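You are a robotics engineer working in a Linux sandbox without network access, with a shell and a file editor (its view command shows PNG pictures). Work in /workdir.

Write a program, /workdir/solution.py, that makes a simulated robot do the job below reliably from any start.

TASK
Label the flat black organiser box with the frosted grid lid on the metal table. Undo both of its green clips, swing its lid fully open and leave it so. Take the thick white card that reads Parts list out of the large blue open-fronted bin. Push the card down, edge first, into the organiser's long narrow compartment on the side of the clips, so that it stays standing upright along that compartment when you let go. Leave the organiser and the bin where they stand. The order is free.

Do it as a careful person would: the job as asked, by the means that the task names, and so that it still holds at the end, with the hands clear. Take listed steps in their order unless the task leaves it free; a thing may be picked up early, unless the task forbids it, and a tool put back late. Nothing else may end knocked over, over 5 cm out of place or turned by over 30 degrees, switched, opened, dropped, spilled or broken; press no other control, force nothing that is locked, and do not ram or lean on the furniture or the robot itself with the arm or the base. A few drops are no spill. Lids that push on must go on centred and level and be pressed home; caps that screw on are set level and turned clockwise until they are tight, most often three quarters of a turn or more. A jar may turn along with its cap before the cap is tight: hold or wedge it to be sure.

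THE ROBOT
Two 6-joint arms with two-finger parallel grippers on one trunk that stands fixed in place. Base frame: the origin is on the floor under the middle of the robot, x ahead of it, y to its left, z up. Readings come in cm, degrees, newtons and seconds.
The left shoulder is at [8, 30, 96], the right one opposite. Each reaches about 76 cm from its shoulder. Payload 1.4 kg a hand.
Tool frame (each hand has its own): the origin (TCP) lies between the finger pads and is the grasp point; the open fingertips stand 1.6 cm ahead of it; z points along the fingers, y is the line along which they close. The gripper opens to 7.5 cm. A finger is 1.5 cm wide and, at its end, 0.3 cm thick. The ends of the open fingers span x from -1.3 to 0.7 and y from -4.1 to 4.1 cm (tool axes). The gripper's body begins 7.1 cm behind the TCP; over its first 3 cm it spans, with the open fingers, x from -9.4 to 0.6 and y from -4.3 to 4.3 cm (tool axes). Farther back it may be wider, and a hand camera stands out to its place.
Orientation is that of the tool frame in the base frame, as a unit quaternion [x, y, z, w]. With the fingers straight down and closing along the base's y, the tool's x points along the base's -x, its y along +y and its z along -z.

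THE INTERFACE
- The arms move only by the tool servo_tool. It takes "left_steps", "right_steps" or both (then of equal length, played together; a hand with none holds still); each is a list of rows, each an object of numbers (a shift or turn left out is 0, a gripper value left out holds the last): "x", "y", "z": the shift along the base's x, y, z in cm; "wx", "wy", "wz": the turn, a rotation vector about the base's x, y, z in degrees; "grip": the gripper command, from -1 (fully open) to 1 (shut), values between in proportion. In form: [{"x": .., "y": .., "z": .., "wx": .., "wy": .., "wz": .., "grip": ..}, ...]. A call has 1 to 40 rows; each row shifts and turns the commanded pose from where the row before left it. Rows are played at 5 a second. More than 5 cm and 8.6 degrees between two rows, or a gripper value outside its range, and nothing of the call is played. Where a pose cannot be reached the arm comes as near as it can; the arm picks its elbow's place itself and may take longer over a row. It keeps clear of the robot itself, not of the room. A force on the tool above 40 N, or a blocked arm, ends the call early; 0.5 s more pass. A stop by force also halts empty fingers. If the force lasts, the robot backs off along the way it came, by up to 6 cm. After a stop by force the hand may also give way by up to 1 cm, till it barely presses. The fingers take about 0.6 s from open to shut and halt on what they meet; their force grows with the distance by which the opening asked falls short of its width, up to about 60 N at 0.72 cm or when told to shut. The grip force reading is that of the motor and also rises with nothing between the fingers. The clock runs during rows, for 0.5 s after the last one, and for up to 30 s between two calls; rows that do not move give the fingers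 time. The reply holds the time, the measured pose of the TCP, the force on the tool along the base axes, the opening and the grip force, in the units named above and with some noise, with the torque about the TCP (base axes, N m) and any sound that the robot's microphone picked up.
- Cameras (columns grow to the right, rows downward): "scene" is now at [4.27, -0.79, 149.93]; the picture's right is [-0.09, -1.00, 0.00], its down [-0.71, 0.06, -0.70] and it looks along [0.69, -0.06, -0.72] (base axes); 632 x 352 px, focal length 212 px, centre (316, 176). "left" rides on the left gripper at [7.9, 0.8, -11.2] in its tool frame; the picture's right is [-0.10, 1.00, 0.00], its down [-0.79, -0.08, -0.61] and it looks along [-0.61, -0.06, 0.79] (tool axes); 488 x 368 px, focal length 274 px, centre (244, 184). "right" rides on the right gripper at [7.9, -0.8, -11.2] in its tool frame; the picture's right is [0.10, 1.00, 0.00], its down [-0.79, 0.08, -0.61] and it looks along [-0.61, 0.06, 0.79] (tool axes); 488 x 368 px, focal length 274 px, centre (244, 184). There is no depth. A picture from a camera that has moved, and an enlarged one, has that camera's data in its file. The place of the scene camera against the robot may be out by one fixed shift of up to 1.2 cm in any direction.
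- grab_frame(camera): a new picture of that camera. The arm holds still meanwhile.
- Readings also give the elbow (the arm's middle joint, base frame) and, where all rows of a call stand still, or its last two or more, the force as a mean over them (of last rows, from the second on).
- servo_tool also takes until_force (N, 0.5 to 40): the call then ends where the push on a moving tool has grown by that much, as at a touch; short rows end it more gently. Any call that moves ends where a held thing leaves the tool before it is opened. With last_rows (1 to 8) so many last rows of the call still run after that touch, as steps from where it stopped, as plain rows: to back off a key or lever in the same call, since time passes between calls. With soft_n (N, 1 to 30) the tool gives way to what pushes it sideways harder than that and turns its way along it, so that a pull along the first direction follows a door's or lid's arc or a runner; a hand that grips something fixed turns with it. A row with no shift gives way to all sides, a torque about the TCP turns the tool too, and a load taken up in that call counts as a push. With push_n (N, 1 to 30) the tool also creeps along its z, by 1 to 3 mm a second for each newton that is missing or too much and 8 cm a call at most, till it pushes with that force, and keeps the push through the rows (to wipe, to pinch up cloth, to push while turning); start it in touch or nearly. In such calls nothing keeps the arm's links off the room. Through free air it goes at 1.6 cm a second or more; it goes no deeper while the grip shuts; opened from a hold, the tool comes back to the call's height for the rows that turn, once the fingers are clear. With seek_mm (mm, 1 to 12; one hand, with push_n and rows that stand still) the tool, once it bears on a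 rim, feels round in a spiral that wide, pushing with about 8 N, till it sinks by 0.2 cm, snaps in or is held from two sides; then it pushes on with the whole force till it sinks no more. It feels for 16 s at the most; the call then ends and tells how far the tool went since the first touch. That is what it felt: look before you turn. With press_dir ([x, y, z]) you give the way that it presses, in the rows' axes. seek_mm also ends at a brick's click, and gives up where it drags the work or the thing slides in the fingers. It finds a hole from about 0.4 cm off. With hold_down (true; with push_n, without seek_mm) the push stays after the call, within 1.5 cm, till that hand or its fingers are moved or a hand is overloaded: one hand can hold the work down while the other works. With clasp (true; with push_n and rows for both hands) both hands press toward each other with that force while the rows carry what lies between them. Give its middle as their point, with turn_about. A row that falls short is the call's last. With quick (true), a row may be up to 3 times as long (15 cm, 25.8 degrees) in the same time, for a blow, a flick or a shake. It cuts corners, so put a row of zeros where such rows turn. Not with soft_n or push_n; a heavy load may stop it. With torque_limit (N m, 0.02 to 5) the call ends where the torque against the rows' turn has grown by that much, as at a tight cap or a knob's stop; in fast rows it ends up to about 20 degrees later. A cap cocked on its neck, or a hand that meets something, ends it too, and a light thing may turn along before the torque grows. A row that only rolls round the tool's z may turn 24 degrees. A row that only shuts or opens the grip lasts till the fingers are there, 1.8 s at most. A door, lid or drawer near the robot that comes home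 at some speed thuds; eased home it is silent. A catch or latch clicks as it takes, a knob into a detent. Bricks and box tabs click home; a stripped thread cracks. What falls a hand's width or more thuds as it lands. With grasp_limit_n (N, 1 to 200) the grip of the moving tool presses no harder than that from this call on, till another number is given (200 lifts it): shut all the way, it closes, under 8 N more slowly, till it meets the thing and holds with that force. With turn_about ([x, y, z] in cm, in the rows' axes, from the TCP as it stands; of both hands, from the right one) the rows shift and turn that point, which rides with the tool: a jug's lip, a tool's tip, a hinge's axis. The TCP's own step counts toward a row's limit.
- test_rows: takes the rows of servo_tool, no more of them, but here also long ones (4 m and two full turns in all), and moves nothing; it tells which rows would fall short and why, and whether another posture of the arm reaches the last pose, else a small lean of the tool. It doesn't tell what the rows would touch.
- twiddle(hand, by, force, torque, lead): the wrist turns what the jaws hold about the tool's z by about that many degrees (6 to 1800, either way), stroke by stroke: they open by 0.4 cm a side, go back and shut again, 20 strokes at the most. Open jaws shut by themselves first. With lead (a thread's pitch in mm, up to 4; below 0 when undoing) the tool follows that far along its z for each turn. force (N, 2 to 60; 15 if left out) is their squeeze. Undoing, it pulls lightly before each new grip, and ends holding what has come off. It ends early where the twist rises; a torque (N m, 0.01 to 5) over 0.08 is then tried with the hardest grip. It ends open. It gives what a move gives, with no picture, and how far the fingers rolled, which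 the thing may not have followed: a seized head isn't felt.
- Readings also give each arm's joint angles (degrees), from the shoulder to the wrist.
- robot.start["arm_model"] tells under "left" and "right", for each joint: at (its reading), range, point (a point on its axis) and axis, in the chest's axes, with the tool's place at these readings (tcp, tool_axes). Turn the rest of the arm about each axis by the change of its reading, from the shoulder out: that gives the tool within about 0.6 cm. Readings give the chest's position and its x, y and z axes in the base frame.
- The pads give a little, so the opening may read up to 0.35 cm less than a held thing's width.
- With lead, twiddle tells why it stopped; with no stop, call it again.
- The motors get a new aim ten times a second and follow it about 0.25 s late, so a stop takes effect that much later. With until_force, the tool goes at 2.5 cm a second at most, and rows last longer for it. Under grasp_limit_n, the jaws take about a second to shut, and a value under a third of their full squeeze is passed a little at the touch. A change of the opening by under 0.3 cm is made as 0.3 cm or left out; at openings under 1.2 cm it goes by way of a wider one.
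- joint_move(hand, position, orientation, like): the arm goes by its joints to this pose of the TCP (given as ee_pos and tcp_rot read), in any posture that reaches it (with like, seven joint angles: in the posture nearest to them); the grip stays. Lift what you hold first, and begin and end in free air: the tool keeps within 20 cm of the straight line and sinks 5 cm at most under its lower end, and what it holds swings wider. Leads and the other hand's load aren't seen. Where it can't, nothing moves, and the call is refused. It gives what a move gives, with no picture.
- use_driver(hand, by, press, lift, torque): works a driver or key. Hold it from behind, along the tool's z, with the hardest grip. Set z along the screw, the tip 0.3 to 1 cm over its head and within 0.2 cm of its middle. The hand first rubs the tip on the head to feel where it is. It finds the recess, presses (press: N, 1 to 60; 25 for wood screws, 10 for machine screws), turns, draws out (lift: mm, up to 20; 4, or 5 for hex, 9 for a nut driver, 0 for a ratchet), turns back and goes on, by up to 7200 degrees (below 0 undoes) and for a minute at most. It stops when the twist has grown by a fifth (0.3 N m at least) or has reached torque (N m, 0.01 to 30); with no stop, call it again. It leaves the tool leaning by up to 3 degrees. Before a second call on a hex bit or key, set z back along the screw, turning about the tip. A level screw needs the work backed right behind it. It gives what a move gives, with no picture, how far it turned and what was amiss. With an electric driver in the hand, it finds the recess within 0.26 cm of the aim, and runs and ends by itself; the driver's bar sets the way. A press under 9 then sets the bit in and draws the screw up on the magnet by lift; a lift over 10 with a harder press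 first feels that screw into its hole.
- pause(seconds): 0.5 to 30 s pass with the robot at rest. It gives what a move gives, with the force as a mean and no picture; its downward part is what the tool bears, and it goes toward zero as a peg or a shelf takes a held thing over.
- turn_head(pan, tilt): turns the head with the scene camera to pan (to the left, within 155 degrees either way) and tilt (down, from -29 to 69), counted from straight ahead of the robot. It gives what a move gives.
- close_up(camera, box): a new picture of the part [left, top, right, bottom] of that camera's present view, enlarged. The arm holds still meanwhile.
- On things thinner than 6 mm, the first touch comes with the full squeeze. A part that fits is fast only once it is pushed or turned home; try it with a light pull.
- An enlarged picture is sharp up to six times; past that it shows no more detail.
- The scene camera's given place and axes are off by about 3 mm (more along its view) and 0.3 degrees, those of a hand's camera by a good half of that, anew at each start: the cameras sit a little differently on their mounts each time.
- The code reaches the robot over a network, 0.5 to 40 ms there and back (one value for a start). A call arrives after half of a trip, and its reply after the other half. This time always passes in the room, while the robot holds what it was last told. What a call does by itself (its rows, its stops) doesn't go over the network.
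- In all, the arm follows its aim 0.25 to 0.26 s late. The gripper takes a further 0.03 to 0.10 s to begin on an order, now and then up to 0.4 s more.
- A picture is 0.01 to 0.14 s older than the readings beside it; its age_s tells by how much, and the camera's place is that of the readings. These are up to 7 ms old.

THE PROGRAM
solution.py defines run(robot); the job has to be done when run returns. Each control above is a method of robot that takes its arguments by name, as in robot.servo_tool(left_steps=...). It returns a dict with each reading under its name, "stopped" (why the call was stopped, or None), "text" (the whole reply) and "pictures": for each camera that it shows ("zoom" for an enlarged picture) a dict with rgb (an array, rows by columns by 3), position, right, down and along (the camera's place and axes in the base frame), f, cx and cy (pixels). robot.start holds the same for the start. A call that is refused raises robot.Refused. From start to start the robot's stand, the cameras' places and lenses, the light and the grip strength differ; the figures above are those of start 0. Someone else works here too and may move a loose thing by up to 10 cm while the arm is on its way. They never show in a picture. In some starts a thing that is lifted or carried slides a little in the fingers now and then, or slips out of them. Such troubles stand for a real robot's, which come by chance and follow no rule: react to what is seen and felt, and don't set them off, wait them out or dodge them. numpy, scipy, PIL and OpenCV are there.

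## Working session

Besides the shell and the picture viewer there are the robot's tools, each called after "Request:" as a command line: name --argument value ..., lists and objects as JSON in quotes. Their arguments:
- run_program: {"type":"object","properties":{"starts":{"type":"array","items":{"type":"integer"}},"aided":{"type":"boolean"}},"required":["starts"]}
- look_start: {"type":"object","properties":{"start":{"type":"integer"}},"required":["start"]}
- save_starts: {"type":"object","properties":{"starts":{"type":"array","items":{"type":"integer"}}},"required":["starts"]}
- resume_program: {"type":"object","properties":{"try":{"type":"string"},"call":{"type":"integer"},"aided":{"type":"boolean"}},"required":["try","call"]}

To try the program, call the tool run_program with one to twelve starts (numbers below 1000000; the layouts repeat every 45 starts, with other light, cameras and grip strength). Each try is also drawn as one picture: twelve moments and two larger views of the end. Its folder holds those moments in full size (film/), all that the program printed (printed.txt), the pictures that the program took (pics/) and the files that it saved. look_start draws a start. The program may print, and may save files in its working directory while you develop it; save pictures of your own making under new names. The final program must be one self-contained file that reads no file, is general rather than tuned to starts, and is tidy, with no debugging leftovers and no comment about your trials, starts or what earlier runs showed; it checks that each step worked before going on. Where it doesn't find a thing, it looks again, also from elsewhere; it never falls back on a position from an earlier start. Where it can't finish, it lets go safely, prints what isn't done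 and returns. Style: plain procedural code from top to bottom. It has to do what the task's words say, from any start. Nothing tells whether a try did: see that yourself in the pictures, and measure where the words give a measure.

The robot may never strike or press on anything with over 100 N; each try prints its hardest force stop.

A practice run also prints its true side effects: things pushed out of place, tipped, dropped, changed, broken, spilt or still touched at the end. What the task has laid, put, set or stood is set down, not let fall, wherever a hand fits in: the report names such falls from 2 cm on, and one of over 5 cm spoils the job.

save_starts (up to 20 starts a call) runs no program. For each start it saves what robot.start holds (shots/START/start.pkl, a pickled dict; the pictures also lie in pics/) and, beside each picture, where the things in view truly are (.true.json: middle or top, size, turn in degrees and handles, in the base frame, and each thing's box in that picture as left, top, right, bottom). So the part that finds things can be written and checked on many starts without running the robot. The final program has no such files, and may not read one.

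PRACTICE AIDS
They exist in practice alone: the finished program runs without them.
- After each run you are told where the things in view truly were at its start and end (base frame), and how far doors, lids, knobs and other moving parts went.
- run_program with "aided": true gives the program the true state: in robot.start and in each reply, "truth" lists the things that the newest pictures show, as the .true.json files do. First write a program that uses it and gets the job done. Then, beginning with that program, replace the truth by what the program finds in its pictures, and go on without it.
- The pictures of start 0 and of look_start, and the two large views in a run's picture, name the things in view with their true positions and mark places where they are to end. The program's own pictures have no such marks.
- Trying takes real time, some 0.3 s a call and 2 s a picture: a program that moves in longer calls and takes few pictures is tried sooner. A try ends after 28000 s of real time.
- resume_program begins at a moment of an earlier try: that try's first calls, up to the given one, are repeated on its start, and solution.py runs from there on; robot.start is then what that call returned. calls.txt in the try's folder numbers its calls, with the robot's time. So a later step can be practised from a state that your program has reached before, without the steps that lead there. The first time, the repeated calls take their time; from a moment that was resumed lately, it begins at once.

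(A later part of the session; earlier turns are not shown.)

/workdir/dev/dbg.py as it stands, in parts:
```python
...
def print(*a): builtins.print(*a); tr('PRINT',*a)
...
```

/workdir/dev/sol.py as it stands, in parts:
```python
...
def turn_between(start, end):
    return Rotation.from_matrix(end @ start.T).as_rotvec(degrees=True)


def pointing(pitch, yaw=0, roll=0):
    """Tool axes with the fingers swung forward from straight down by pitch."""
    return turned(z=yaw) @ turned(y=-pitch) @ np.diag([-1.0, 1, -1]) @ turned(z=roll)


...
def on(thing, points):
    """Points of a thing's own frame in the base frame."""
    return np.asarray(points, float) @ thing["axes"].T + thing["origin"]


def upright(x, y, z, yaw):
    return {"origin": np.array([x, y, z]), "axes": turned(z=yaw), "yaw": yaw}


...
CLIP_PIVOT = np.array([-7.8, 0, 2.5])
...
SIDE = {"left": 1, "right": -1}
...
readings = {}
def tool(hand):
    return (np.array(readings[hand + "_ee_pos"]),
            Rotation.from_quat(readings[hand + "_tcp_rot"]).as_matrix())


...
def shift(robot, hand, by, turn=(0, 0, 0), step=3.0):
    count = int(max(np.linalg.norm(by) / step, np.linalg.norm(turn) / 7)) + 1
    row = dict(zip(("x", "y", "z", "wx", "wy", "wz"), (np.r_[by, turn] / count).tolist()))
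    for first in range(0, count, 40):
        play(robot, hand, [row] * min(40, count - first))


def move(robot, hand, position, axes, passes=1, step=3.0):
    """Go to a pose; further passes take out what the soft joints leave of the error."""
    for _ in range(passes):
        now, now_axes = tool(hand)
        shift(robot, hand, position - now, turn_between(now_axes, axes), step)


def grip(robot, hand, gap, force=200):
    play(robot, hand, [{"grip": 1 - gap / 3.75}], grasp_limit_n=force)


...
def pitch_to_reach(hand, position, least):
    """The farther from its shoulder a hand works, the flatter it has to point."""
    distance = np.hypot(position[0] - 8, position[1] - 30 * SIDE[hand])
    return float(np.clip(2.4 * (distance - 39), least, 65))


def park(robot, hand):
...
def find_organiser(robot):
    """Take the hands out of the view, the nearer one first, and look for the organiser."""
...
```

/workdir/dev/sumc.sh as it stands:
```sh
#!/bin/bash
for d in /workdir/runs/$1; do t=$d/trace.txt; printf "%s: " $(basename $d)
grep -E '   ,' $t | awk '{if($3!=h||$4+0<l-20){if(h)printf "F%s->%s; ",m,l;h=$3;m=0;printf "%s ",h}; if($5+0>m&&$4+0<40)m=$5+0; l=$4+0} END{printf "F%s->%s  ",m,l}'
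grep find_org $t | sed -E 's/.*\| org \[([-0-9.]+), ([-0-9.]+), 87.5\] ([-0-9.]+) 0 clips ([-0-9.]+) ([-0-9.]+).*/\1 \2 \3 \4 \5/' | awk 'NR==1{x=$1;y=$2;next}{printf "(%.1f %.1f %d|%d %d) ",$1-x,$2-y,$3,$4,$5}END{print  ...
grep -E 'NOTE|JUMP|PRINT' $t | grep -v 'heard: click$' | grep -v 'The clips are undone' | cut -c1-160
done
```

Request:
run_program --starts '[1,91,98,104,4408,6610,96]' --aided true

```text
start 1: the program ran to its end; ended at 115 s after 97 calls; force stops 0; side effects: none; picture: runs/064_start1/film.png
truly, at the start (base frame, cm): near organiser front clip middle [45.7, -23.0, 89.3], turned to 0.0 degrees (shut 0.0, open 75.0); near organiser rear clip middle [45.7, -7.0, 89.3], turned to 0.0 degrees (shut 0.0, open 75.0); near organiser lid middle [53.6, -15.0, 90.4], turned to -0.0 degrees (shut 0.0, open 105.0); parts manual middle [56.0, 8.9, 93.6], turned -90.0 degrees; parts organiser middle [54.0, -15.0, 87.5], turned 0.0 degrees; stacking bin middle [56.0, 17.0, 91.2], turned -90.0 degrees; front pull cord middle [73.7, -22.5, 86.1]; lid pull block middle [78.5, -21.2, 86.8], turned -90.0 degrees; cabinet latch middle [42.6, 54.7, 59.5], turned to -0.0 degrees (shut 0.0, open 90.0); rear pull cord middle [80.5, -21.0, 86.2]; control cabinet door middle [43.0, 32.1, 47.0], turned to 0.0 degrees (shut 0.0, open 115.0)
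truly, at the end (base frame, cm): near organiser front clip middle [44.4, -22.9, 87.0], turned to 75.0 degrees (shut 0.0, open 75.0); near organiser rear clip middle [44.3, -6.9, 87.0], turned to 75.0 degrees (shut 0.0, open 75.0); near organiser lid middle [53.8, -14.9, 90.4], turned to -0.0 degrees (shut 0.0, open 105.0); parts manual middle [56.0, 8.9, 93.6], turned -90.0 degrees; near organiser compartment top [50.5, -14.9, 85.4], turned 0.0 degrees; parts organiser middle [54.2, -14.9, 87.5], turned 0.0 degrees; stacking bin middle [56.0, 17.0, 91.2], turned -90.0 degrees
truly, parts that move: near organiser front clip turns from 0 (shut) to 75 (open) degrees: 0 at the start, 0 to 75 on the way, 75 at the end; near organiser rear clip turns from 0 (shut) to 75 (open) degrees: 0 at the start, 0 to 75 on the way, 75 at the end; near organiser lid turns from 0 (shut) to 105 (open) degrees: -0 at the start, -0 to -0 on the way, -0 at the end; cabinet latch turns from 0 (shut) to 90 (open) degrees: -0 at the start, -0 to -0 on the way, -0 at the end; control cabinet door turns from 0 (shut) to 115 (open) degrees: 0 at the start, 0 to 0 on the way, 0 at the end; waffle iron lid turns from 0 (shut) to 100 (open) degrees: -0 at the start, -0 to -0 on the way, -0 at the end; browning dial turns from 0 (shut) to 240 (open) degrees: 0 at the start, 0 to 0 on the way, 0 at the end

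start 91: the program ran to its end; ended at 214 s after 171 calls; force stops 0; side effects: none; picture: runs/064_start91/film.png
truly, at the start (base frame, cm): near organiser front clip middle [45.7, -23.0, 89.3], turned to 0.0 degrees (shut 0.0, open 75.0); near organiser rear clip middle [45.7, -7.0, 89.3], turned to 0.0 degrees (shut 0.0, open 75.0); near organiser lid middle [53.6, -15.0, 90.4], turned to -0.0 degrees (shut 0.0, open 105.0); parts manual middle [56.0, 8.9, 93.6], turned -90.0 degrees; parts organiser middle [54.0, -15.0, 87.5], turned 0.0 degrees; stacking bin middle [56.0, 17.0, 91.2], turned -90.0 degrees; front pull cord middle [73.7, -22.5, 86.1]; lid pull block middle [78.5, -21.2, 86.8], turned -90.0 degrees; cabinet latch middle [42.6, 54.7, 59.5], turned to -0.0 degrees (shut 0.0, open 90.0); rear pull cord middle [80.5, -21.0, 86.2]; control cabinet door middle [43.0, 32.1, 47.0], turned to 0.0 degrees (shut 0.0, open 115.0)
truly, at the end (base frame, cm): near organiser front clip middle [44.4, -23.0, 87.0], turned to 75.0 degrees (shut 0.0, open 75.0); near organiser rear clip middle [44.2, -7.0, 87.0], turned to 75.0 degrees (shut 0.0, open 75.0); near organiser lid middle [53.7, -15.0, 90.4], turned to -0.0 degrees (shut 0.0, open 105.0); parts manual middle [56.0, 8.9, 93.6], turned -90.0 degrees; near organiser compartment top [50.4, -15.0, 85.4], turned 0.0 degrees; parts organiser middle [54.1, -14.9, 87.5], turned 0.0 degrees; stacking bin middle [56.0, 17.0, 91.2], turned -90.0 degrees
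truly, parts that move: near organiser front clip turns from 0 (shut) to 75 (open) degrees: 0 at the start, 0 to 75 on the way, 75 at the end; near organiser rear clip turns from 0 (shut) to 75 (open) degrees: 0 at the start, 0 to 75 on the way, 75 at the end; near organiser lid turns from 0 (shut) to 105 (open) degrees: -0 at the start, -0 to -0 on the way, -0 at the end; cabinet latch turns from 0 (shut) to 90 (open) degrees: -0 at the start, -0 to -0 on the way, -0 at the end; control cabinet door turns from 0 (shut) to 115 (open) degrees: 0 at the start, 0 to 0 on the way, 0 at the end; waffle iron lid turns from 0 (shut) to 100 (open) degrees: -0 at the start, -0 to -0 on the way, -0 at the end; browning dial turns from 0 (shut) to 240 (open) degrees: 0 at the start, 0 to 0 on the way, 0 at the end
Looking again: the fingers missed the clip
Looking again: the fingers missed the clip

start 98: the program ran to its end; ended at 114 s after 94 calls; force stops 0; side effects: none; picture: runs/064_start98/film.png
truly, at the start (base frame, cm): near organiser front clip middle [50.7, -18.0, 89.3], turned to 0.0 degrees (shut 0.0, open 75.0); near organiser rear clip middle [50.7, -2.0, 89.3], turned to 0.0 degrees (shut 0.0, open 75.0); near organiser lid middle [58.6, -10.0, 90.4], turned to -0.0 degrees (shut 0.0, open 105.0); parts manual middle [61.0, 13.9, 93.6], turned -90.0 degrees; stacking bin middle [61.0, 22.0, 91.2], turned -90.0 degrees; parts organiser middle [59.0, -10.0, 87.5], turned 0.0 degrees; front pull cord middle [78.7, -17.5, 86.1]; cabinet latch middle [47.6, 59.7, 59.5], turned to -0.0 degrees (shut 0.0, open 90.0); control cabinet door middle [48.0, 37.1, 47.0], turned to 0.0 degrees (shut 0.0, open 115.0); round flask middle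 [81.8, 39.5, 91.8], turned -90.0 degrees
truly, at the end (base frame, cm): near organiser front clip middle [49.1, -18.0, 87.2], turned to 71.2 degrees (shut 0.0, open 75.0); near organiser rear clip middle [49.2, -2.0, 87.0], turned to 75.0 degrees (shut 0.0, open 75.0); near organiser lid middle [58.6, -10.0, 90.4], turned to -0.0 degrees (shut 0.0, open 105.0); parts manual middle [61.0, 13.9, 93.6], turned -90.0 degrees; near organiser compartment top [55.3, -10.0, 85.4], turned 0.0 degrees; stacking bin middle [61.0, 22.0, 91.2], turned -90.0 degrees
truly, parts that move: near organiser front clip turns from 0 (shut) to 75 (open) degrees: 0 at the start, 0 to 71.2 on the way, 71.2 at the end; near organiser rear clip turns from 0 (shut) to 75 (open) degrees: 0 at the start, 0 to 75 on the way, 75 at the end; near organiser lid turns from 0 (shut) to 105 (open) degrees: -0 at the start, -0 to -0 on the way, -0 at the end; cabinet latch turns from 0 (shut) to 90 (open) degrees: -0 at the start, -0 to -0 on the way, -0 at the end; control cabinet door turns from 0 (shut) to 115 (open) degrees: 0 at the start, 0 to 0 on the way, 0 at the end; waffle iron lid turns from 0 (shut) to 100 (open) degrees: -0 at the start, -0 to -0 on the way, -0 at the end; browning dial turns from 0 (shut) to 240 (open) degrees: 0 at the start, 0 to 0 on the way, 0 at the end

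start 104: the program ran to its end; ended at 111 s after 94 calls; force stops 0; side effects: none; picture: runs/064_start104/film.png
truly, at the start (base frame, cm): near organiser front clip middle [40.7, -18.0, 89.3], turned to 0.0 degrees (shut 0.0, open 75.0); near organiser rear clip middle [40.7, -2.0, 89.3], turned to 0.0 degrees (shut 0.0, open 75.0); near organiser lid middle [48.6, -10.0, 90.4], turned to -0.0 degrees (shut 0.0, open 105.0); parts manual middle [51.0, 13.9, 93.6], turned -90.0 degrees; parts organiser middle [49.0, -10.0, 87.5], turned 0.0 degrees; stacking bin middle [51.1, 22.0, 91.2], turned -90.0 degrees; front pull cord middle [68.7, -17.5, 86.1]; lid pull block middle [73.5, -16.2, 86.8], turned -90.0 degrees; rear pull cord middle [75.5, -16.0, 86.2]; waffle iron lid middle [79.5, -34.6, 92.5], turned to -0.0 degrees (shut 0.0, open 100.0); waffle iron middle [79.9, -34.6, 87.7], turned -90.0 degrees; browning dial middle [80.5, -34.6, 95.4], turned to 0.0 degrees (shut 0.0, open 240.0); cabinet latch middle [37.6, 59.7, 59.5], turned to -0.0 degrees (shut 0.0, open 90.0); round flask middle [71.8, 39.5, 91.8], turned -90.0 degrees; control cabinet door middle [38.0, 37.1, 47.0], turned to 0.0 degrees (shut 0.0, open 115.0); paper towel middle [82.8, -34.0, 85.0], its own corners [[65.8, -23.0, 85.0], [65.8, -45.0, 85.0], [99.8, -45.0, 85.0], [99.8, -23.0, 85.0]], 100% lying open
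truly, at the end (base frame, cm): near organiser front clip middle [39.6, -18.0, 87.0], turned to 75.0 degrees (shut 0.0, open 75.0); near organiser rear clip middle [39.3, -2.0, 87.0], turned to 75.0 degrees (shut 0.0, open 75.0); near organiser lid middle [48.9, -9.8, 90.4], turned to -0.0 degrees (shut 0.0, open 105.0); parts manual middle [51.0, 13.9, 93.6], turned -90.0 degrees; near organiser compartment top [45.6, -9.9, 85.4], turned 1.0 degrees; stacking bin middle [51.1, 22.0, 91.2], turned -90.0 degrees; parts organiser middle [49.3, -9.8, 87.5], turned 1.0 degrees
truly, parts that move: near organiser front clip turns from 0 (shut) to 75 (open) degrees: 0 at the start, 0 to 75 on the way, 75 at the end; near organiser rear clip turns from 0 (shut) to 75 (open) degrees: 0 at the start, 0 to 75 on the way, 75 at the end; near organiser lid turns from 0 (shut) to 105 (open) degrees: -0 at the start, -0 to -0 on the way, -0 at the end; waffle iron lid turns from 0 (shut) to 100 (open) degrees: -0 at the start, -0 to -0 on the way, -0 at the end; browning dial turns from 0 (shut) to 240 (open) degrees: 0 at the start, 0 to 0 on the way, 0 at the end; cabinet latch turns from 0 (shut) to 90 (open) degrees: -0 at the start, -0 to -0 on the way, -0 at the end; control cabinet door turns from 0 (shut) to 115 (open) degrees: 0 at the start, 0 to 0 on the way, 0 at the end

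start 4408: the program ran to its end; ended at 113 s after 93 calls; force stops 0; side effects: none; picture: runs/064_start4408/film.png
truly, at the start (base frame, cm): near organiser front clip middle [50.7, -18.0, 89.3], turned to 0.0 degrees (shut 0.0, open 75.0); near organiser rear clip middle [50.7, -2.0, 89.3], turned to 0.0 degrees (shut 0.0, open 75.0); near organiser lid middle [58.6, -10.0, 90.4], turned to -0.0 degrees (shut 0.0, open 105.0); parts manual middle [61.0, 13.9, 93.6], turned -90.0 degrees; near organiser compartment top [55.3, -10.0, 85.4], turned 0.0 degrees; stacking bin middle [61.1, 22.0, 91.2], turned -90.0 degrees; parts organiser middle [59.0, -10.0, 87.5], turned 0.0 degrees; front pull cord middle [78.7, -17.5, 86.1]; cabinet latch middle [47.6, 59.7, 59.5], turned to -0.0 degrees (shut 0.0, open 90.0); control cabinet door middle [48.0, 37.1, 47.0], turned to 0.0 degrees (shut 0.0, open 115.0); round flask middle [81.8, 39.5, 91.8], turned -90.0 degrees
truly, at the end (base frame, cm): near organiser front clip middle [49.4, -18.0, 87.0], turned to 75.0 degrees (shut 0.0, open 75.0); near organiser rear clip middle [49.6, -2.0, 87.0], turned to 74.9 degrees (shut 0.0, open 75.0); near organiser lid middle [58.9, -10.2, 90.4], turned to -0.0 degrees (shut 0.0, open 105.0); parts manual middle [61.0, 13.9, 93.6], turned -90.0 degrees; near organiser compartment top [55.6, -10.1, 85.4], turned -1.0 degrees; stacking bin middle [61.1, 22.0, 91.2], turned -90.0 degrees
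truly, parts that move: near organiser front clip turns from 0 (shut) to 75 (open) degrees: 0 at the start, 0 to 75 on the way, 75 at the end; near organiser rear clip turns from 0 (shut) to 75 (open) degrees: 0 at the start, 0 to 75 on the way, 74.9 at the end; near organiser lid turns from 0 (shut) to 105 (open) degrees: -0 at the start, -0 to -0 on the way, -0 at the end; cabinet latch turns from 0 (shut) to 90 (open) degrees: -0 at the start, -0 to -0 on the way, -0 at the end; control cabinet door turns from 0 (shut) to 115 (open) degrees: 0 at the start, 0 to 0 on the way, 0 at the end; waffle iron lid turns from 0 (shut) to 100 (open) degrees: -0 at the start, -0 to -0 on the way, -0 at the end; browning dial turns from 0 (shut) to 240 (open) degrees: 0 at the start, 0 to 0 on the way, 0 at the end

start 6610: the program ran to its end; ended at 173 s after 148 calls; force stops 0; side effects: none; picture: runs/064_start6610/film.png
truly, at the start (base frame, cm): near organiser front clip middle [40.7, -18.0, 89.3], turned to 0.0 degrees (shut 0.0, open 75.0); near organiser rear clip middle [40.7, -2.0, 89.3], turned to 0.0 degrees (shut 0.0, open 75.0); near organiser lid middle [48.6, -10.0, 90.4], turned to -0.0 degrees (shut 0.0, open 105.0); parts manual middle [51.0, 13.9, 93.6], turned -90.0 degrees; parts organiser middle [49.0, -10.0, 87.5], turned 0.0 degrees; stacking bin middle [51.0, 22.0, 91.2], turned -90.0 degrees; front pull cord middle [68.7, -17.5, 86.1]; lid pull block middle [73.5, -16.2, 86.8], turned -90.0 degrees; rear pull cord middle [75.5, -16.0, 86.2]; waffle iron lid middle [79.5, -34.6, 92.5], turned to -0.0 degrees (shut 0.0, open 100.0); waffle iron middle [79.9, -34.6, 87.7], turned -90.0 degrees; browning dial middle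 [80.5, -34.6, 95.4], turned to 0.0 degrees (shut 0.0, open 240.0); cabinet latch middle [37.6, 59.7, 59.5], turned to -0.0 degrees (shut 0.0, open 90.0); round flask middle [71.8, 39.5, 91.8], turned -90.0 degrees; control cabinet door middle [38.0, 37.1, 47.0], turned to 0.0 degrees (shut 0.0, open 115.0); paper towel middle [82.8, -34.0, 85.0], its own corners [[65.8, -23.0, 85.0], [65.8, -45.0, 85.0], [99.8, -45.0, 85.0], [99.8, -23.0, 85.0]], 100% lying open
truly, at the end (base frame, cm): near organiser front clip middle [39.4, -18.1, 87.0], turned to 75.0 degrees (shut 0.0, open 75.0); near organiser rear clip middle [39.2, -2.1, 87.0], turned to 75.0 degrees (shut 0.0, open 75.0); near organiser lid middle [48.7, -10.0, 90.4], turned to -0.0 degrees (shut 0.0, open 105.0); parts manual middle [51.0, 13.9, 93.6], turned -90.0 degrees; near organiser compartment top [45.4, -10.0, 85.4], turned 1.0 degrees; stacking bin middle [51.0, 22.0, 91.2], turned -90.0 degrees; parts organiser middle [49.1, -10.0, 87.5], turned 1.0 degrees
truly, parts that move: near organiser front clip turns from 0 (shut) to 75 (open) degrees: 0 at the start, 0 to 75 on the way, 75 at the end; near organiser rear clip turns from 0 (shut) to 75 (open) degrees: 0 at the start, 0 to 75 on the way, 75 at the end; near organiser lid turns from 0 (shut) to 105 (open) degrees: -0 at the start, -0 to -0 on the way, -0 at the end; waffle iron lid turns from 0 (shut) to 100 (open) degrees: -0 at the start, -0 to -0 on the way, -0 at the end; browning dial turns from 0 (shut) to 240 (open) degrees: 0 at the start, 0 to 0 on the way, 0 at the end; cabinet latch turns from 0 (shut) to 90 (open) degrees: -0 at the start, -0 to -0 on the way, -0 at the end; control cabinet door turns from 0 (shut) to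 115 (open) degrees: 0 at the start, 0 to 0 on the way, 0 at the end

start 96: the program ran to its end; ended at 118 s after 102 calls; force stops 0; side effects: none; picture: runs/064_start96/film.png
truly, at the start (base frame, cm): near organiser front clip middle [45.7, -23.0, 89.3], turned to 0.0 degrees (shut 0.0, open 75.0); near organiser rear clip middle [45.7, -7.0, 89.3], turned to 0.0 degrees (shut 0.0, open 75.0); near organiser lid middle [53.6, -15.0, 90.4], turned to -0.0 degrees (shut 0.0, open 105.0); parts manual middle [56.0, 8.9, 93.6], turned -90.0 degrees; parts organiser middle [54.0, -15.0, 87.5], turned 0.0 degrees; stacking bin middle [56.0, 17.0, 91.2], turned -90.0 degrees; front pull cord middle [73.7, -22.5, 86.1]; cabinet latch middle [42.6, 54.7, 59.5], turned to -0.0 degrees (shut 0.0, open 90.0); lid pull block middle [78.5, -21.2, 86.8], turned -90.0 degrees; rear pull cord middle [80.5, -21.0, 86.2]; control cabinet door middle [43.0, 32.1, 47.0], turned to 0.0 degrees (shut 0.0, open 115.0)
truly, at the end (base frame, cm): near organiser front clip middle [44.4, -23.0, 87.0], turned to 75.0 degrees (shut 0.0, open 75.0); near organiser rear clip middle [44.4, -7.0, 87.0], turned to 75.0 degrees (shut 0.0, open 75.0); near organiser lid middle [53.8, -15.1, 90.4], turned to -0.0 degrees (shut 0.0, open 105.0); parts manual middle [56.0, 8.9, 93.6], turned -90.0 degrees; near organiser compartment top [50.5, -15.0, 85.4], turned 0.0 degrees; stacking bin middle [56.0, 17.0, 91.2], turned -90.0 degrees; parts organiser middle [54.2, -15.1, 87.5], turned 0.0 degrees
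truly, parts that move: near organiser front clip turns from 0 (shut) to 75 (open) degrees: 0 at the start, 0 to 75 on the way, 75 at the end; near organiser rear clip turns from 0 (shut) to 75 (open) degrees: 0 at the start, 0 to 75 on the way, 75 at the end; near organiser lid turns from 0 (shut) to 105 (open) degrees: -0 at the start, -0 to -0 on the way, -0 at the end; cabinet latch turns from 0 (shut) to 90 (open) degrees: -0 at the start, -0 to -0 on the way, -0 at the end; control cabinet door turns from 0 (shut) to 115 (open) degrees: 0 at the start, 0 to 0 on the way, 0 at the end; waffle iron lid turns from 0 (shut) to 100 (open) degrees: -0 at the start, -0 to -0 on the way, -0 at the end; browning dial turns from 0 (shut) to 240 (open) degrees: 0 at the start, 0 to 0 on the way, 0 at the end
```

```bash
cd /workdir; dev/sumc.sh '064_*' | cut -c1-200; for d in runs/064_*; do echo $d; grep GRIP $d/trace.txt | cut -c1-130; done; grep -E 'sight|NOTE|find_org' runs/064_start91/trace.txt | cut -c1-230;  grep -E '   ,|find_org' runs/064_start6610/trace.txt | cut -c1-120 | head -34
```

```text
064_start1: right F4.5->80; left F5->81  (0.2 0.1 0|75 0) (0.2 0.1 0|75 75) 
064_start104: left F6->76; right F5->79  (0.0 0.0 0|0 75) (0.3 0.2 1|75 75) 
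064_start4408: right F5.5->72; left F6->76  (0.1 0.0 0|75 0) (0.3 -0.2 -1|75 74) 
064_start6610: left F7->74; right F13.5->72  (0.0 0.0 0|0 74) (-0.3 -0.2 -1|0 75) (0.1 0.0 1|75 75) 
064_start91: left F3->79; right F6.5->78  (0.0 0.0 0|0 0) (0.0 0.0 0|0 0) (0.0 0.0 0|0 75) (0.1 0.1 0|75 75) 
   32 NOTE ['undo_clip'] left hand out of reach, approached as far as the arm can: row 1 (row 1: the arm would meet the other arm; short by 0.4 cm and 0.0 degre
   33 NOTE ['undo_clip'] left hand out of reach, approached as far as the arm can: row 1 (row 1: the arm would meet the other arm; short by 0.4 cm and 0.0 degre
   42 PRINT Looking again: the fingers missed the clip
   78 NOTE ['undo_clip'] left hand out of reach, approached as far as the arm can: row 1 (row 1: the arm would meet the other arm; short by 0.5 cm and 0.0 degre
   79 NOTE ['undo_clip'] left hand out of reach, approached as far as the arm can: row 1 (row 1: the arm would meet the other arm; short by 0.5 cm and 0.0 degre
   89 PRINT Looking again: the fingers missed the clip
064_start96: left F6->77; right F4.5->84  (0.1 0.0 0|0 75) (0.2 -0.1 0|75 75) 
064_start98: right F4->82; left F6->80  (0.0 0.0 0|70 0) (0.0 0.0 0|71 75) 
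runs/064_start1
   36 GRIP right short [ 0.02  0.14 -0.23] err [ 0.09 -0.02  0.  ] 4.0 | org [54.0, -15.0, 87.5] 0.0 0
   90 GRIP left short [-0.   -0.12 -0.03] err [0.05 0.06 0.03] 4.0 | org [54.2, -14.9, 87.5] 0.0 0
runs/064_start104
   34 GRIP left short [-0.04  0.09 -0.31] err [ 0.05 -0.09  0.29] 3.99 | org [49.0, -10.0, 87.5] 0.0 0
   88 GRIP right short [ 0.03 -0.25 -0.2 ] err [0.01 0.06 0.03] 3.99 | org [49.0, -10.0, 87.5] 0.0 0
runs/064_start4408
   34 GRIP right short [-0.    0.03 -0.52] err [0.04 0.02 0.43] 3.98 | org [59.1, -10.1, 87.5] 0.0 0
   87 GRIP left short [ 0.12  0.19 -0.5 ] err [-0.1  -0.13  0.46] 4.0 | org [59.1, -10.0, 87.5] 0.0 0
runs/064_start6610
   35 GRIP left short [-0.12  0.33 -0.39] err [ 0.13 -0.28  0.36] 3.98 | org [49.0, -10.0, 87.5] 0.0 0
   90 GRIP right short [-0.24 -0.07 -0.64] err [0.2  0.09 0.61] 3.98 | org [49.0, -10.0, 87.5] 0.0 0
  144 GRIP right short [ 0.13 -0.21 -0.34] err [-0.12  0.17  0.31] 3.98 | org [48.7, -10.2, 87.5] -1.0 0
runs/064_start91
   37 GRIP left short [ 0.7  -0.05 -1.45] err [-0.7   0.04  1.45] 0.0 | org [54.0, -15.0, 87.5] 0.0 0
   84 GRIP left short [ 0.78 -0.03 -1.22] err [-0.78  0.03  1.22] 0.0 | org [54.0, -15.0, 87.5] 0.0 0
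  127 GRIP left short [ 0.29  0.01 -0.25] err [-0.28  0.    0.27] 3.98 | org [54.0, -15.0, 87.5] 0.0 0
  185 GRIP right short [ 0.2  -0.15 -0.11] err [-0.17  0.1   0.08] 3.98 | org [54.0, -15.0, 87.5] 0.0 0
runs/064_start96
   36 GRIP left short [-0.09  0.19 -0.55] err [ 0.09 -0.2   0.28] 3.98 | org [54.0, -15.0, 87.5] 0.0 0
   90 GRIP right short [-0.09 -0.   -0.22] err [0.09 0.01 0.21] 3.98 | org [54.2, -15.1, 87.5] 0.0 0
runs/064_start98
   34 GRIP right short [ 0.15  0.16 -0.2 ] err [-0.14 -0.08 -0.21] 3.98 | org [59.0, -10.0, 87.5] 0.0 0
   87 GRIP left short [ 0.35 -0.02 -0.23] err [-0.1   0.01 -0.14] 3.98 | org [59.0, -10.0, 87.5] 0.0 0
    6 find_organiser [ 53.1  -14.57  85.4 ] 0.4 [ 1.05 -0.49] | org [54.0, -15.0, 87.5] 0.0 0 clips 0.0 0.0 lid -0.0
   18 sight left greenness [-1.83  0.2   0.66 -0.01 -0.91 -2.94] 0.99
   29 sight left greenness [-1.81  0.22  0.65 -0.01 -0.79 -2.92] 0.99
   32 NOTE ['undo_clip'] left hand out of reach, approached as far as the arm can: row 1 (row 1: the arm would meet the other arm; short by 0.4 cm and 0.0 degrees)
   33 NOTE ['undo_clip'] left hand out of reach, approached as far as the arm can: row 1 (row 1: the arm would meet the other arm; short by 0.4 cm and 0.0 degrees)
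   52 find_organiser [ 53.11 -14.58  85.41] 0.4 [0.41 0.32] | org [54.0, -15.0, 87.5] 0.0 0 clips 0.0 0.0 lid -0.0
   64 sight left greenness [-1.79  0.23  0.64 -0.08 -0.62 -2.95] 0.98
   75 sight left greenness [-1.81  0.23  0.68 -0.12 -0.69 -2.91] 0.99
   78 NOTE ['undo_clip'] left hand out of reach, approached as far as the arm can: row 1 (row 1: the arm would meet the other arm; short by 0.5 cm and 0.0 degrees)
   79 NOTE ['undo_clip'] left hand out of reach, approached as far as the arm can: row 1 (row 1: the arm would meet the other arm; short by 0.5 cm and 0.0 degrees)
   98 find_organiser [ 53.09 -14.56  85.46] 0.4 [0.86 0.5 ] | org [54.0, -15.0, 87.5] 0.0 0 clips 0.0 0.0 lid -0.0
  110 sight left greenness [-1.84  0.21  0.7  -0.12 -0.82 -2.98] 0.97
  120 sight left greenness [-1.89  0.21  0.72 -0.07 -0.97 -2.86] 0.97
  153 find_organiser [ 53.07 -14.53  85.5 ] 0.7 [ 1.35 73.88] | org [54.0, -15.0, 87.5] 0.0 0 clips 0.0 75.0 lid -0.0
  166 sight right greenness [-1.31  0.05  0.59  1.56  1.7  -1.73] 0.98
  177 sight right greenness [-1.3   0.09  0.63  1.61  1.82 -1.69] 0.98
  214 find_organiser [ 53.09 -14.54  85.53] 0.8 [75.23 75.49] | org [54.1, -14.9, 87.5] 0.0 0 clips 75.0 75.0 lid -0.0
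    5 find_organiser [49.38 -9.7  85.36] 0.3 [1.4 0.7] | org [49.0, -10.0, 87.5] 0.0 0 clips 0.0 0.0 lid -0.0
   35    , left 1 2.5 | clips 0.0 0.0 org [49.0, -10.0, 87.5] 0.0 0 [-1.4, 0.8, 2.5]
   36    , left 5 2 | clips 0.0 0.7 org [49.0, -10.0, 87.5] 0.0 0 [2.1, 1.2, 1.2]
   36    , left 5 3 | clips 0.0 1.4 org [49.0, -10.0, 87.5] 0.0 0 [4.0, -1.9, 2.5]
   37    , left 6 4 | clips 0.0 1.5 org [49.0, -10.0, 87.5] 0.0 0 [6.0, -4.0, 1.9]
   38    , left 8 5 | clips 0.0 1.6 org [49.0, -10.0, 87.5] 0.0 0 [6.6, -3.3, 1.6]
   39    , left 9 6 | clips 0.0 1.8 org [49.0, -10.0, 87.5] 0.0 0 [4.2, 1.0, 1.2]
   40    , left 11 7 | clips 0.0 4.0 org [49.0, -10.0, 87.5] 0.0 0 [4.6, 0.6, 2.3]
   41    , left 38 2 | clips 0.0 33.5 org [49.0, -10.0, 87.5] 0.0 0 [3.3, -2.1, 1.1]
   42    , left 65 2 | clips 0.0 68.8 org [49.0, -10.0, 87.5] 0.0 0 [0.2, -2.4, 2.2]
   44    , left 72 2 | clips 0.0 75.0 org [49.0, -10.0, 87.5] 0.0 0 [-2.3, -3.4, 6.3]
   44    , left 72 3 | clips 0.0 75.0 org [49.0, -10.0, 87.5] 0.0 0 [-4.7, 1.0, 8.0]
   45    , left 74 4 | clips 0.0 75.0 org [49.0, -10.0, 87.5] 0.0 0 [-5.8, 3.0, 7.3]
   61 find_organiser [49.33 -9.68 85.34] 0.5 [ 0.68 76.21] | org [49.0, -10.0, 87.5] 0.0 0 clips 0.0 74.8 lid -0.0
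   90    , right 1 2.5 | clips -0.0 75.0 org [49.0, -10.0, 87.5] 0.0 0 [-1.4, 1.6, 7.7]
   91    , right 2 3.5 | clips 0.2 75.0 org [49.0, -10.0, 87.5] 0.0 0 [5.8, 2.4, 2.1]
   92    , right 3 4.5 | clips 0.3 75.0 org [49.0, -10.0, 87.5] 0.0 0 [5.4, 1.9, 2.2]
   93    , right 3 5.5 | clips 0.3 75.0 org [49.0, -10.0, 87.5] 0.0 0 [5.7, 1.3, 1.3]
   94    , right 5 6.5 | clips 0.4 75.0 org [49.0, -10.0, 87.5] 0.0 0 [2.5, -1.8, 0.2]
   95    , right 5 7.5 | clips 0.4 75.0 org [49.0, -10.0, 87.5] 0.0 0 [7.0, 2.4, 2.3]
   96    , right 8 8.5 | clips 0.8 75.0 org [49.0, -10.0, 87.5] 0.0 0 [5.8, 0.3, 0.9]
   97    , right 10 9.5 | clips 1.3 75.0 org [48.9, -10.1, 87.5] 0.0 0 [10.5, 2.1, 3.0]
   98    , right 14 10.5 | clips 1.8 75.0 org [48.8, -10.1, 87.5] -1.0 0 [10.1, 3.1, 2.5]
   99    , right 17 11.5 | clips 3.8 75.0 org [48.7, -10.2, 87.5] -1.0 0 [9.3, 3.5, 4.4]
  100    , right 18 12.5 | clips 4.5 75.0 org [48.7, -10.2, 87.5] -1.0 0 [7.5, 0.5, 4.1]
  100    , right 18 13.5 | clips 4.7 75.0 org [48.7, -10.2, 87.5] -1.0 0 [8.3, 1.5, 6.1]
  116 find_organiser [48.99 -9.84 85.43] -0.7 [ 1.59 76.57] | org [48.7, -10.2, 87.5] -1.0 0 clips 0.0 75.0 lid -0.0
  144    , right 2 2.5 | clips 0.0 75.0 org [48.7, -10.2, 87.5] -1.0 0 [-2.5, -0.3, 3.5]
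  145    , right 6 2 | clips 2.4 75.0 org [48.7, -10.2, 87.5] -1.0 0 [5.8, 2.5, 1.4]
  146    , right 7 3 | clips 3.5 75.0 org [48.7, -10.2, 87.5] -1.0 0 [4.6, 0.8, 2.0]
  147    , right 8 4 | clips 4.2 75.0 org [48.7, -10.2, 87.5] -1.0 0 [2.9, 0.0, 2.3]
  148    , right 9 5 | clips 4.6 75.0 org [48.7, -10.2, 87.5] -1.0 0 [7.1, 2.5, 2.5]
  149    , right 10 6 | clips 5.3 75.0 org [48.7, -10.2, 87.5] -1.0 0 [6.1, 1.0, 2.8]
  150    , right 11 7 | clips 6.1 75.0 org [48.7, -10.2, 87.5] -1.0 0 [6.1, 0.4, 2.1]
```

```bash
cd /workdir; ls runs/064_start91/film; grep -E '   _' runs/064_start91/trace.txt | sed -n 8,12p | cut -c1-120; python3 - <<'EOF'
from PIL import Image
import glob
fs=sorted(glob.glob('/workdir/runs/064_start91/film/*.png'))
ims=[Image.open(f).convert('RGB') for f in fs]
print([i.size for i in ims][:3])
sel=[ims[2],ims[4],ims[7]]
W=Image.new('RGB',(1500,500))
for k,i in enumerate(sel):
    w,h=i.size; W.paste(i.crop((int(w*.3),int(h*.15),int(w*.3)+int(h*.8),int(h*.95))).resize((500,500),Image.LANCZOS),(500*k,0))
W.save('/workdir/tmp/a.png')
EOF
```

```text
00_0s.png
01_11s.png
02_29s.png
03_52s.png
04_68s.png
05_90s.png
06_103s.png
07_122s.png
08_144s.png
09_171s.png
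10_201s.png
11_214s.png
   25    _ [40.57, -6.8, 94.38] [50.01, -18.18, 92.61] -0.2 7.1 | org [54.0, -15.0, 87.5] 0.0 0
   26    _ [40.58, -6.8, 94.38] [49.88, -18.18, 92.39] -0.4 14.5 | org [54.0, -15.0, 87.5] 0.0 0
   33    _ [44.96, -6.83, 93.56] [49.88, -18.18, 92.39] -1.8 15.0 | org [54.0, -15.0, 87.5] 0.0 0
   38    _ [42.03, -6.8, 96.97] [49.88, -18.18, 92.39] -3.9 15.3 | org [54.0, -15.0, 87.5] 0.0 0
   40    _ [42.04, -6.81, 97.02] [49.97, -18.12, 92.64] 0.0 5.9 | org [54.0, -15.0, 87.5] 0.0 0
[(640, 400), (640, 400), (640, 400)]
```

View /workdir/tmp/a.png

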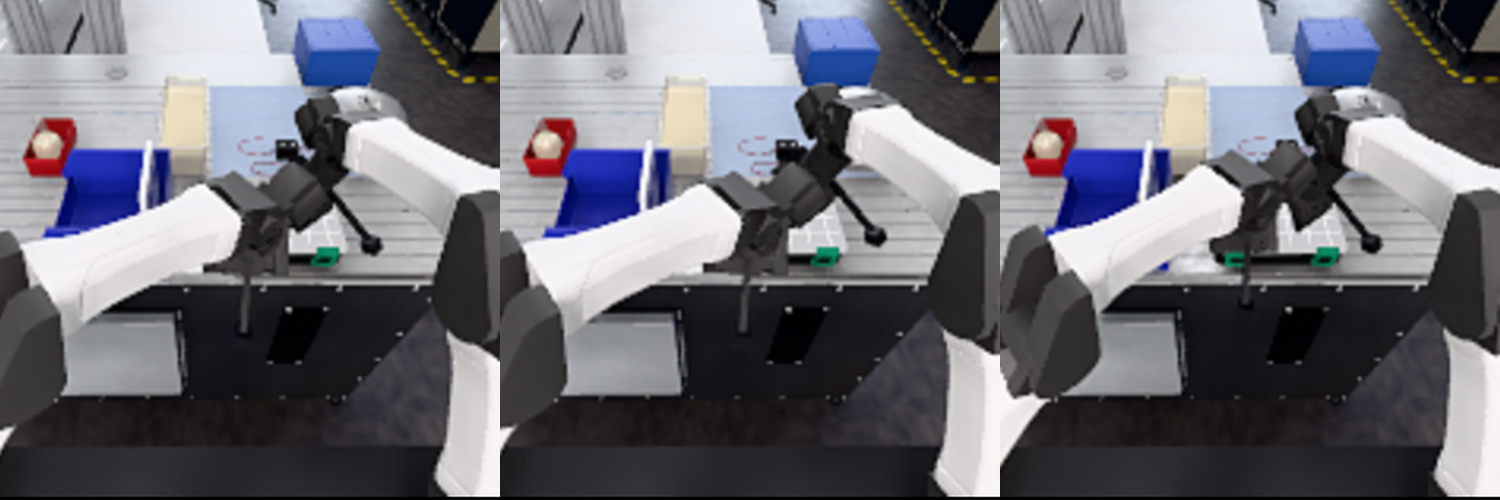

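```bash
cd /workdir; cat > dev/t42.py <<'EOF'

import re
def run(robot):
    readings.update(robot.start)
    for h in SIDE: park(robot,h)
    def row(a,b): return dict(zip(("x","y","z","wx","wy","wz"),np.r_[b[0]-a[0],turn_between(a[1],b[1])].tolist()))
    first=True
    for name,(rx,ry,yaw) in dict(now=(-3,3.5,35),y45=(-3,4.5,35),y55=(-3,5.5,35),x2=(-2,3.5,35),x2y45=(-2,4.5,35),yaw45=(-3,3.5,45),y45yaw45=(-3,4.5,45)).items():
        out=[]
        for c in ((49,-5),(54,-15),(54,-10),(59,-10),(49,-10),(54,5),(49,-20)):
            box=upright(*c,85,0)
            for side in (1,-1):
                hand,holder=("left","right") if side>0 else ("right","left")
                rest=on(box,[rx,-ry*side,6.1]); holding=pointing(pitch_to_reach(holder,rest,22),yaw*side); rest=rest-holding@[0.3,0,1.6]
                top=on(box,CLIP_PIVOT+[0,8*side,0])+[-0.5,0,3.55]; working=pointing(pitch_to_reach(hand,top,35)); top=top-1.6*working[:,2]
                H=[tool(holder),(rest+[-8,-5*side,8],holding),(rest,holding)]+[(rest,holding)]*17
                W=[tool(hand),(top+[-12,8*side,6],working),(top+[-8,4*side,3],working)]+[(top+[x,0,0],working) for x in np.arange(-2,6.1,0.5)]
                t=robot.test_rows(**{holder+'_steps':[row(a,b) for a,b in zip(H,H[1:])],hand+'_steps':[row(a,b) for a,b in zip(W,W[1:])]})['text']
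                m=re.findall(r'row (\d+)[^;\n]*other arm',t)
                if first and m: print(t[:600]); first=False
                out.append(f"{(min(map(int,m))-3)*0.5-2:4.1f}" if m else '  ok')
            out.append('|')
        print(name.ljust(9),' '.join(out))
EOF
cat dev/sol.py dev/t42.py > solution.py
```

```text
(no output)
```

Request:
run_program --starts '[1]' --aided true

```text
start 1: the program ran to its end; ended at 6 s after 100 calls; force stops 0; side effects: none; picture: runs/065_start1/film.png
truly, at the start (base frame, cm): near organiser front clip middle [45.7, -23.0, 89.3], turned to 0.0 degrees (shut 0.0, open 75.0); near organiser rear clip middle [45.7, -7.0, 89.3], turned to 0.0 degrees (shut 0.0, open 75.0); near organiser lid middle [53.6, -15.0, 90.4], turned to -0.0 degrees (shut 0.0, open 105.0); parts manual middle [56.0, 8.9, 93.6], turned -90.0 degrees; parts organiser middle [54.0, -15.0, 87.5], turned 0.0 degrees; stacking bin middle [56.0, 17.0, 91.2], turned -90.0 degrees; front pull cord middle [73.7, -22.5, 86.1]; lid pull block middle [78.5, -21.2, 86.8], turned -90.0 degrees; cabinet latch middle [42.6, 54.7, 59.5], turned to -0.0 degrees (shut 0.0, open 90.0); rear pull cord middle [80.5, -21.0, 86.2]; control cabinet door middle [43.0, 32.1, 47.0], turned to 0.0 degrees (shut 0.0, open 115.0)
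truly, at the end (base frame, cm): near organiser front clip middle [45.7, -23.0, 89.3], turned to 0.0 degrees (shut 0.0, open 75.0); near organiser rear clip middle [45.7, -7.0, 89.3], turned to 0.0 degrees (shut 0.0, open 75.0); near organiser lid middle [53.6, -15.0, 90.4], turned to -0.0 degrees (shut 0.0, open 105.0); parts manual middle [56.0, 8.9, 93.6], turned -90.0 degrees; near organiser compartment top [50.3, -15.0, 85.4], turned 0.0 degrees; parts organiser middle [54.0, -15.0, 87.5], turned 0.0 degrees; stacking bin middle [56.0, 17.0, 91.2], turned -90.0 degrees
truly, parts that move: near organiser front clip turns from 0 (shut) to 75 (open) degrees: 0 at the start, 0 to 0 on the way, 0 at the end; near organiser rear clip turns from 0 (shut) to 75 (open) degrees: 0 at the start, 0 to 0 on the way, 0 at the end; near organiser lid turns from 0 (shut) to 105 (open) degrees: -0 at the start, -0 to -0 on the way, -0 at the end; cabinet latch turns from 0 (shut) to 90 (open) degrees: -0 at the start, -0 to -0 on the way, -0 at the end; control cabinet door turns from 0 (shut) to 115 (open) degrees: 0 at the start, 0 to 0 on the way, 0 at the end
now         ok   ok |   ok   ok |   ok   ok |   ok   ok |   ok   ok |   ok   ok |   ok   ok |
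y45         ok   ok |   ok   ok |   ok   ok |   ok   ok |   ok   ok |   ok   ok |   ok   ok |
y55         ok   ok |   ok   ok |   ok   ok |   ok   ok |   ok   ok |   ok   ok |   ok   ok |
x2          ok   ok |   ok   ok |   ok   ok |   ok   ok |   ok   ok |   ok   ok |   ok   ok |
x2y45       ok   ok |   ok   ok |   ok   ok |   ok   ok |   ok   ok |   ok   ok |   ok   ok |
yaw45       ok   ok |   ok   ok |   ok   ok |   ok   ok |   ok   ok |   ok   ok |   ok   ok |
y45yaw45    ok   ok |   ok   ok |   ok   ok |   ok   ok |   ok   ok |   ok   ok |   ok   ok |
```

```bash
cd /workdir; cat > dev/t42.py <<'EOF'

import re
def run(robot):
    readings.update(robot.start)
    box=find_organiser(robot); box['origin']=box['origin']+[0,0,2]; print(box['origin'].round(1))
    def row(a,b): return dict(zip(("x","y","z","wx","wy","wz"),np.r_[b[0]-a[0],turn_between(a[1],b[1])].tolist()))
    first=True
    for side in (1,-1):
        hand,holder=("left","right") if side>0 else ("right","left")
        grip(robot,holder,0); grip(robot,hand,5.6); out=[]
        for k,(rx,ry,yaw) in enumerate(((-3,3.5,35),(-3,4.5,35),(-3,5.5,35),(-2,3.5,35),(-2,4.5,35),(-3,3.5,45),(-3,4.5,45))):
            rest=on(box,[rx,-ry*side,6.1]); holding=pointing(pitch_to_reach(holder,rest,22),yaw*side); rest=rest-holding@[0.3,0,1.6]
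            top=on(box,CLIP_PIVOT+[0,8*side,0])+[-0.5,0,3.55]; working=pointing(pitch_to_reach(hand,top,35)); top=top-1.6*working[:,2]
            if k==0: move(robot,holder,on(box,[-16,-8*side,16]),holding); move(robot,holder,rest+[0,0,4],holding)
            move(robot,holder,rest,holding,passes=2)
            W=[tool(hand),(top+[-12,8*side,6],working),(top+[-8,4*side,3],working)]+[(top+[x,0,0],working) for x in np.arange(-2,8.1,0.5)]
            t=robot.test_rows(**{hand+'_steps':[row(a,b) for a,b in zip(W,W[1:])]})['text']
            m=re.findall(r'row (\d+)[^;\n]*other arm',t)
            if first and 'other arm' in t and not m: print(t[:400]); first=False
            out.append(f"{rx},{ry},{yaw}:"+(f"{(min(map(int,m))-3)*0.5-2:.1f}" if m else 'ok'))
        print(hand,'  '.join(out)); shift(robot,holder,[0,0,4]); park(robot,holder)
EOF
cat dev/sol.py dev/t42.py > solution.py
```

```text
(no output)
```

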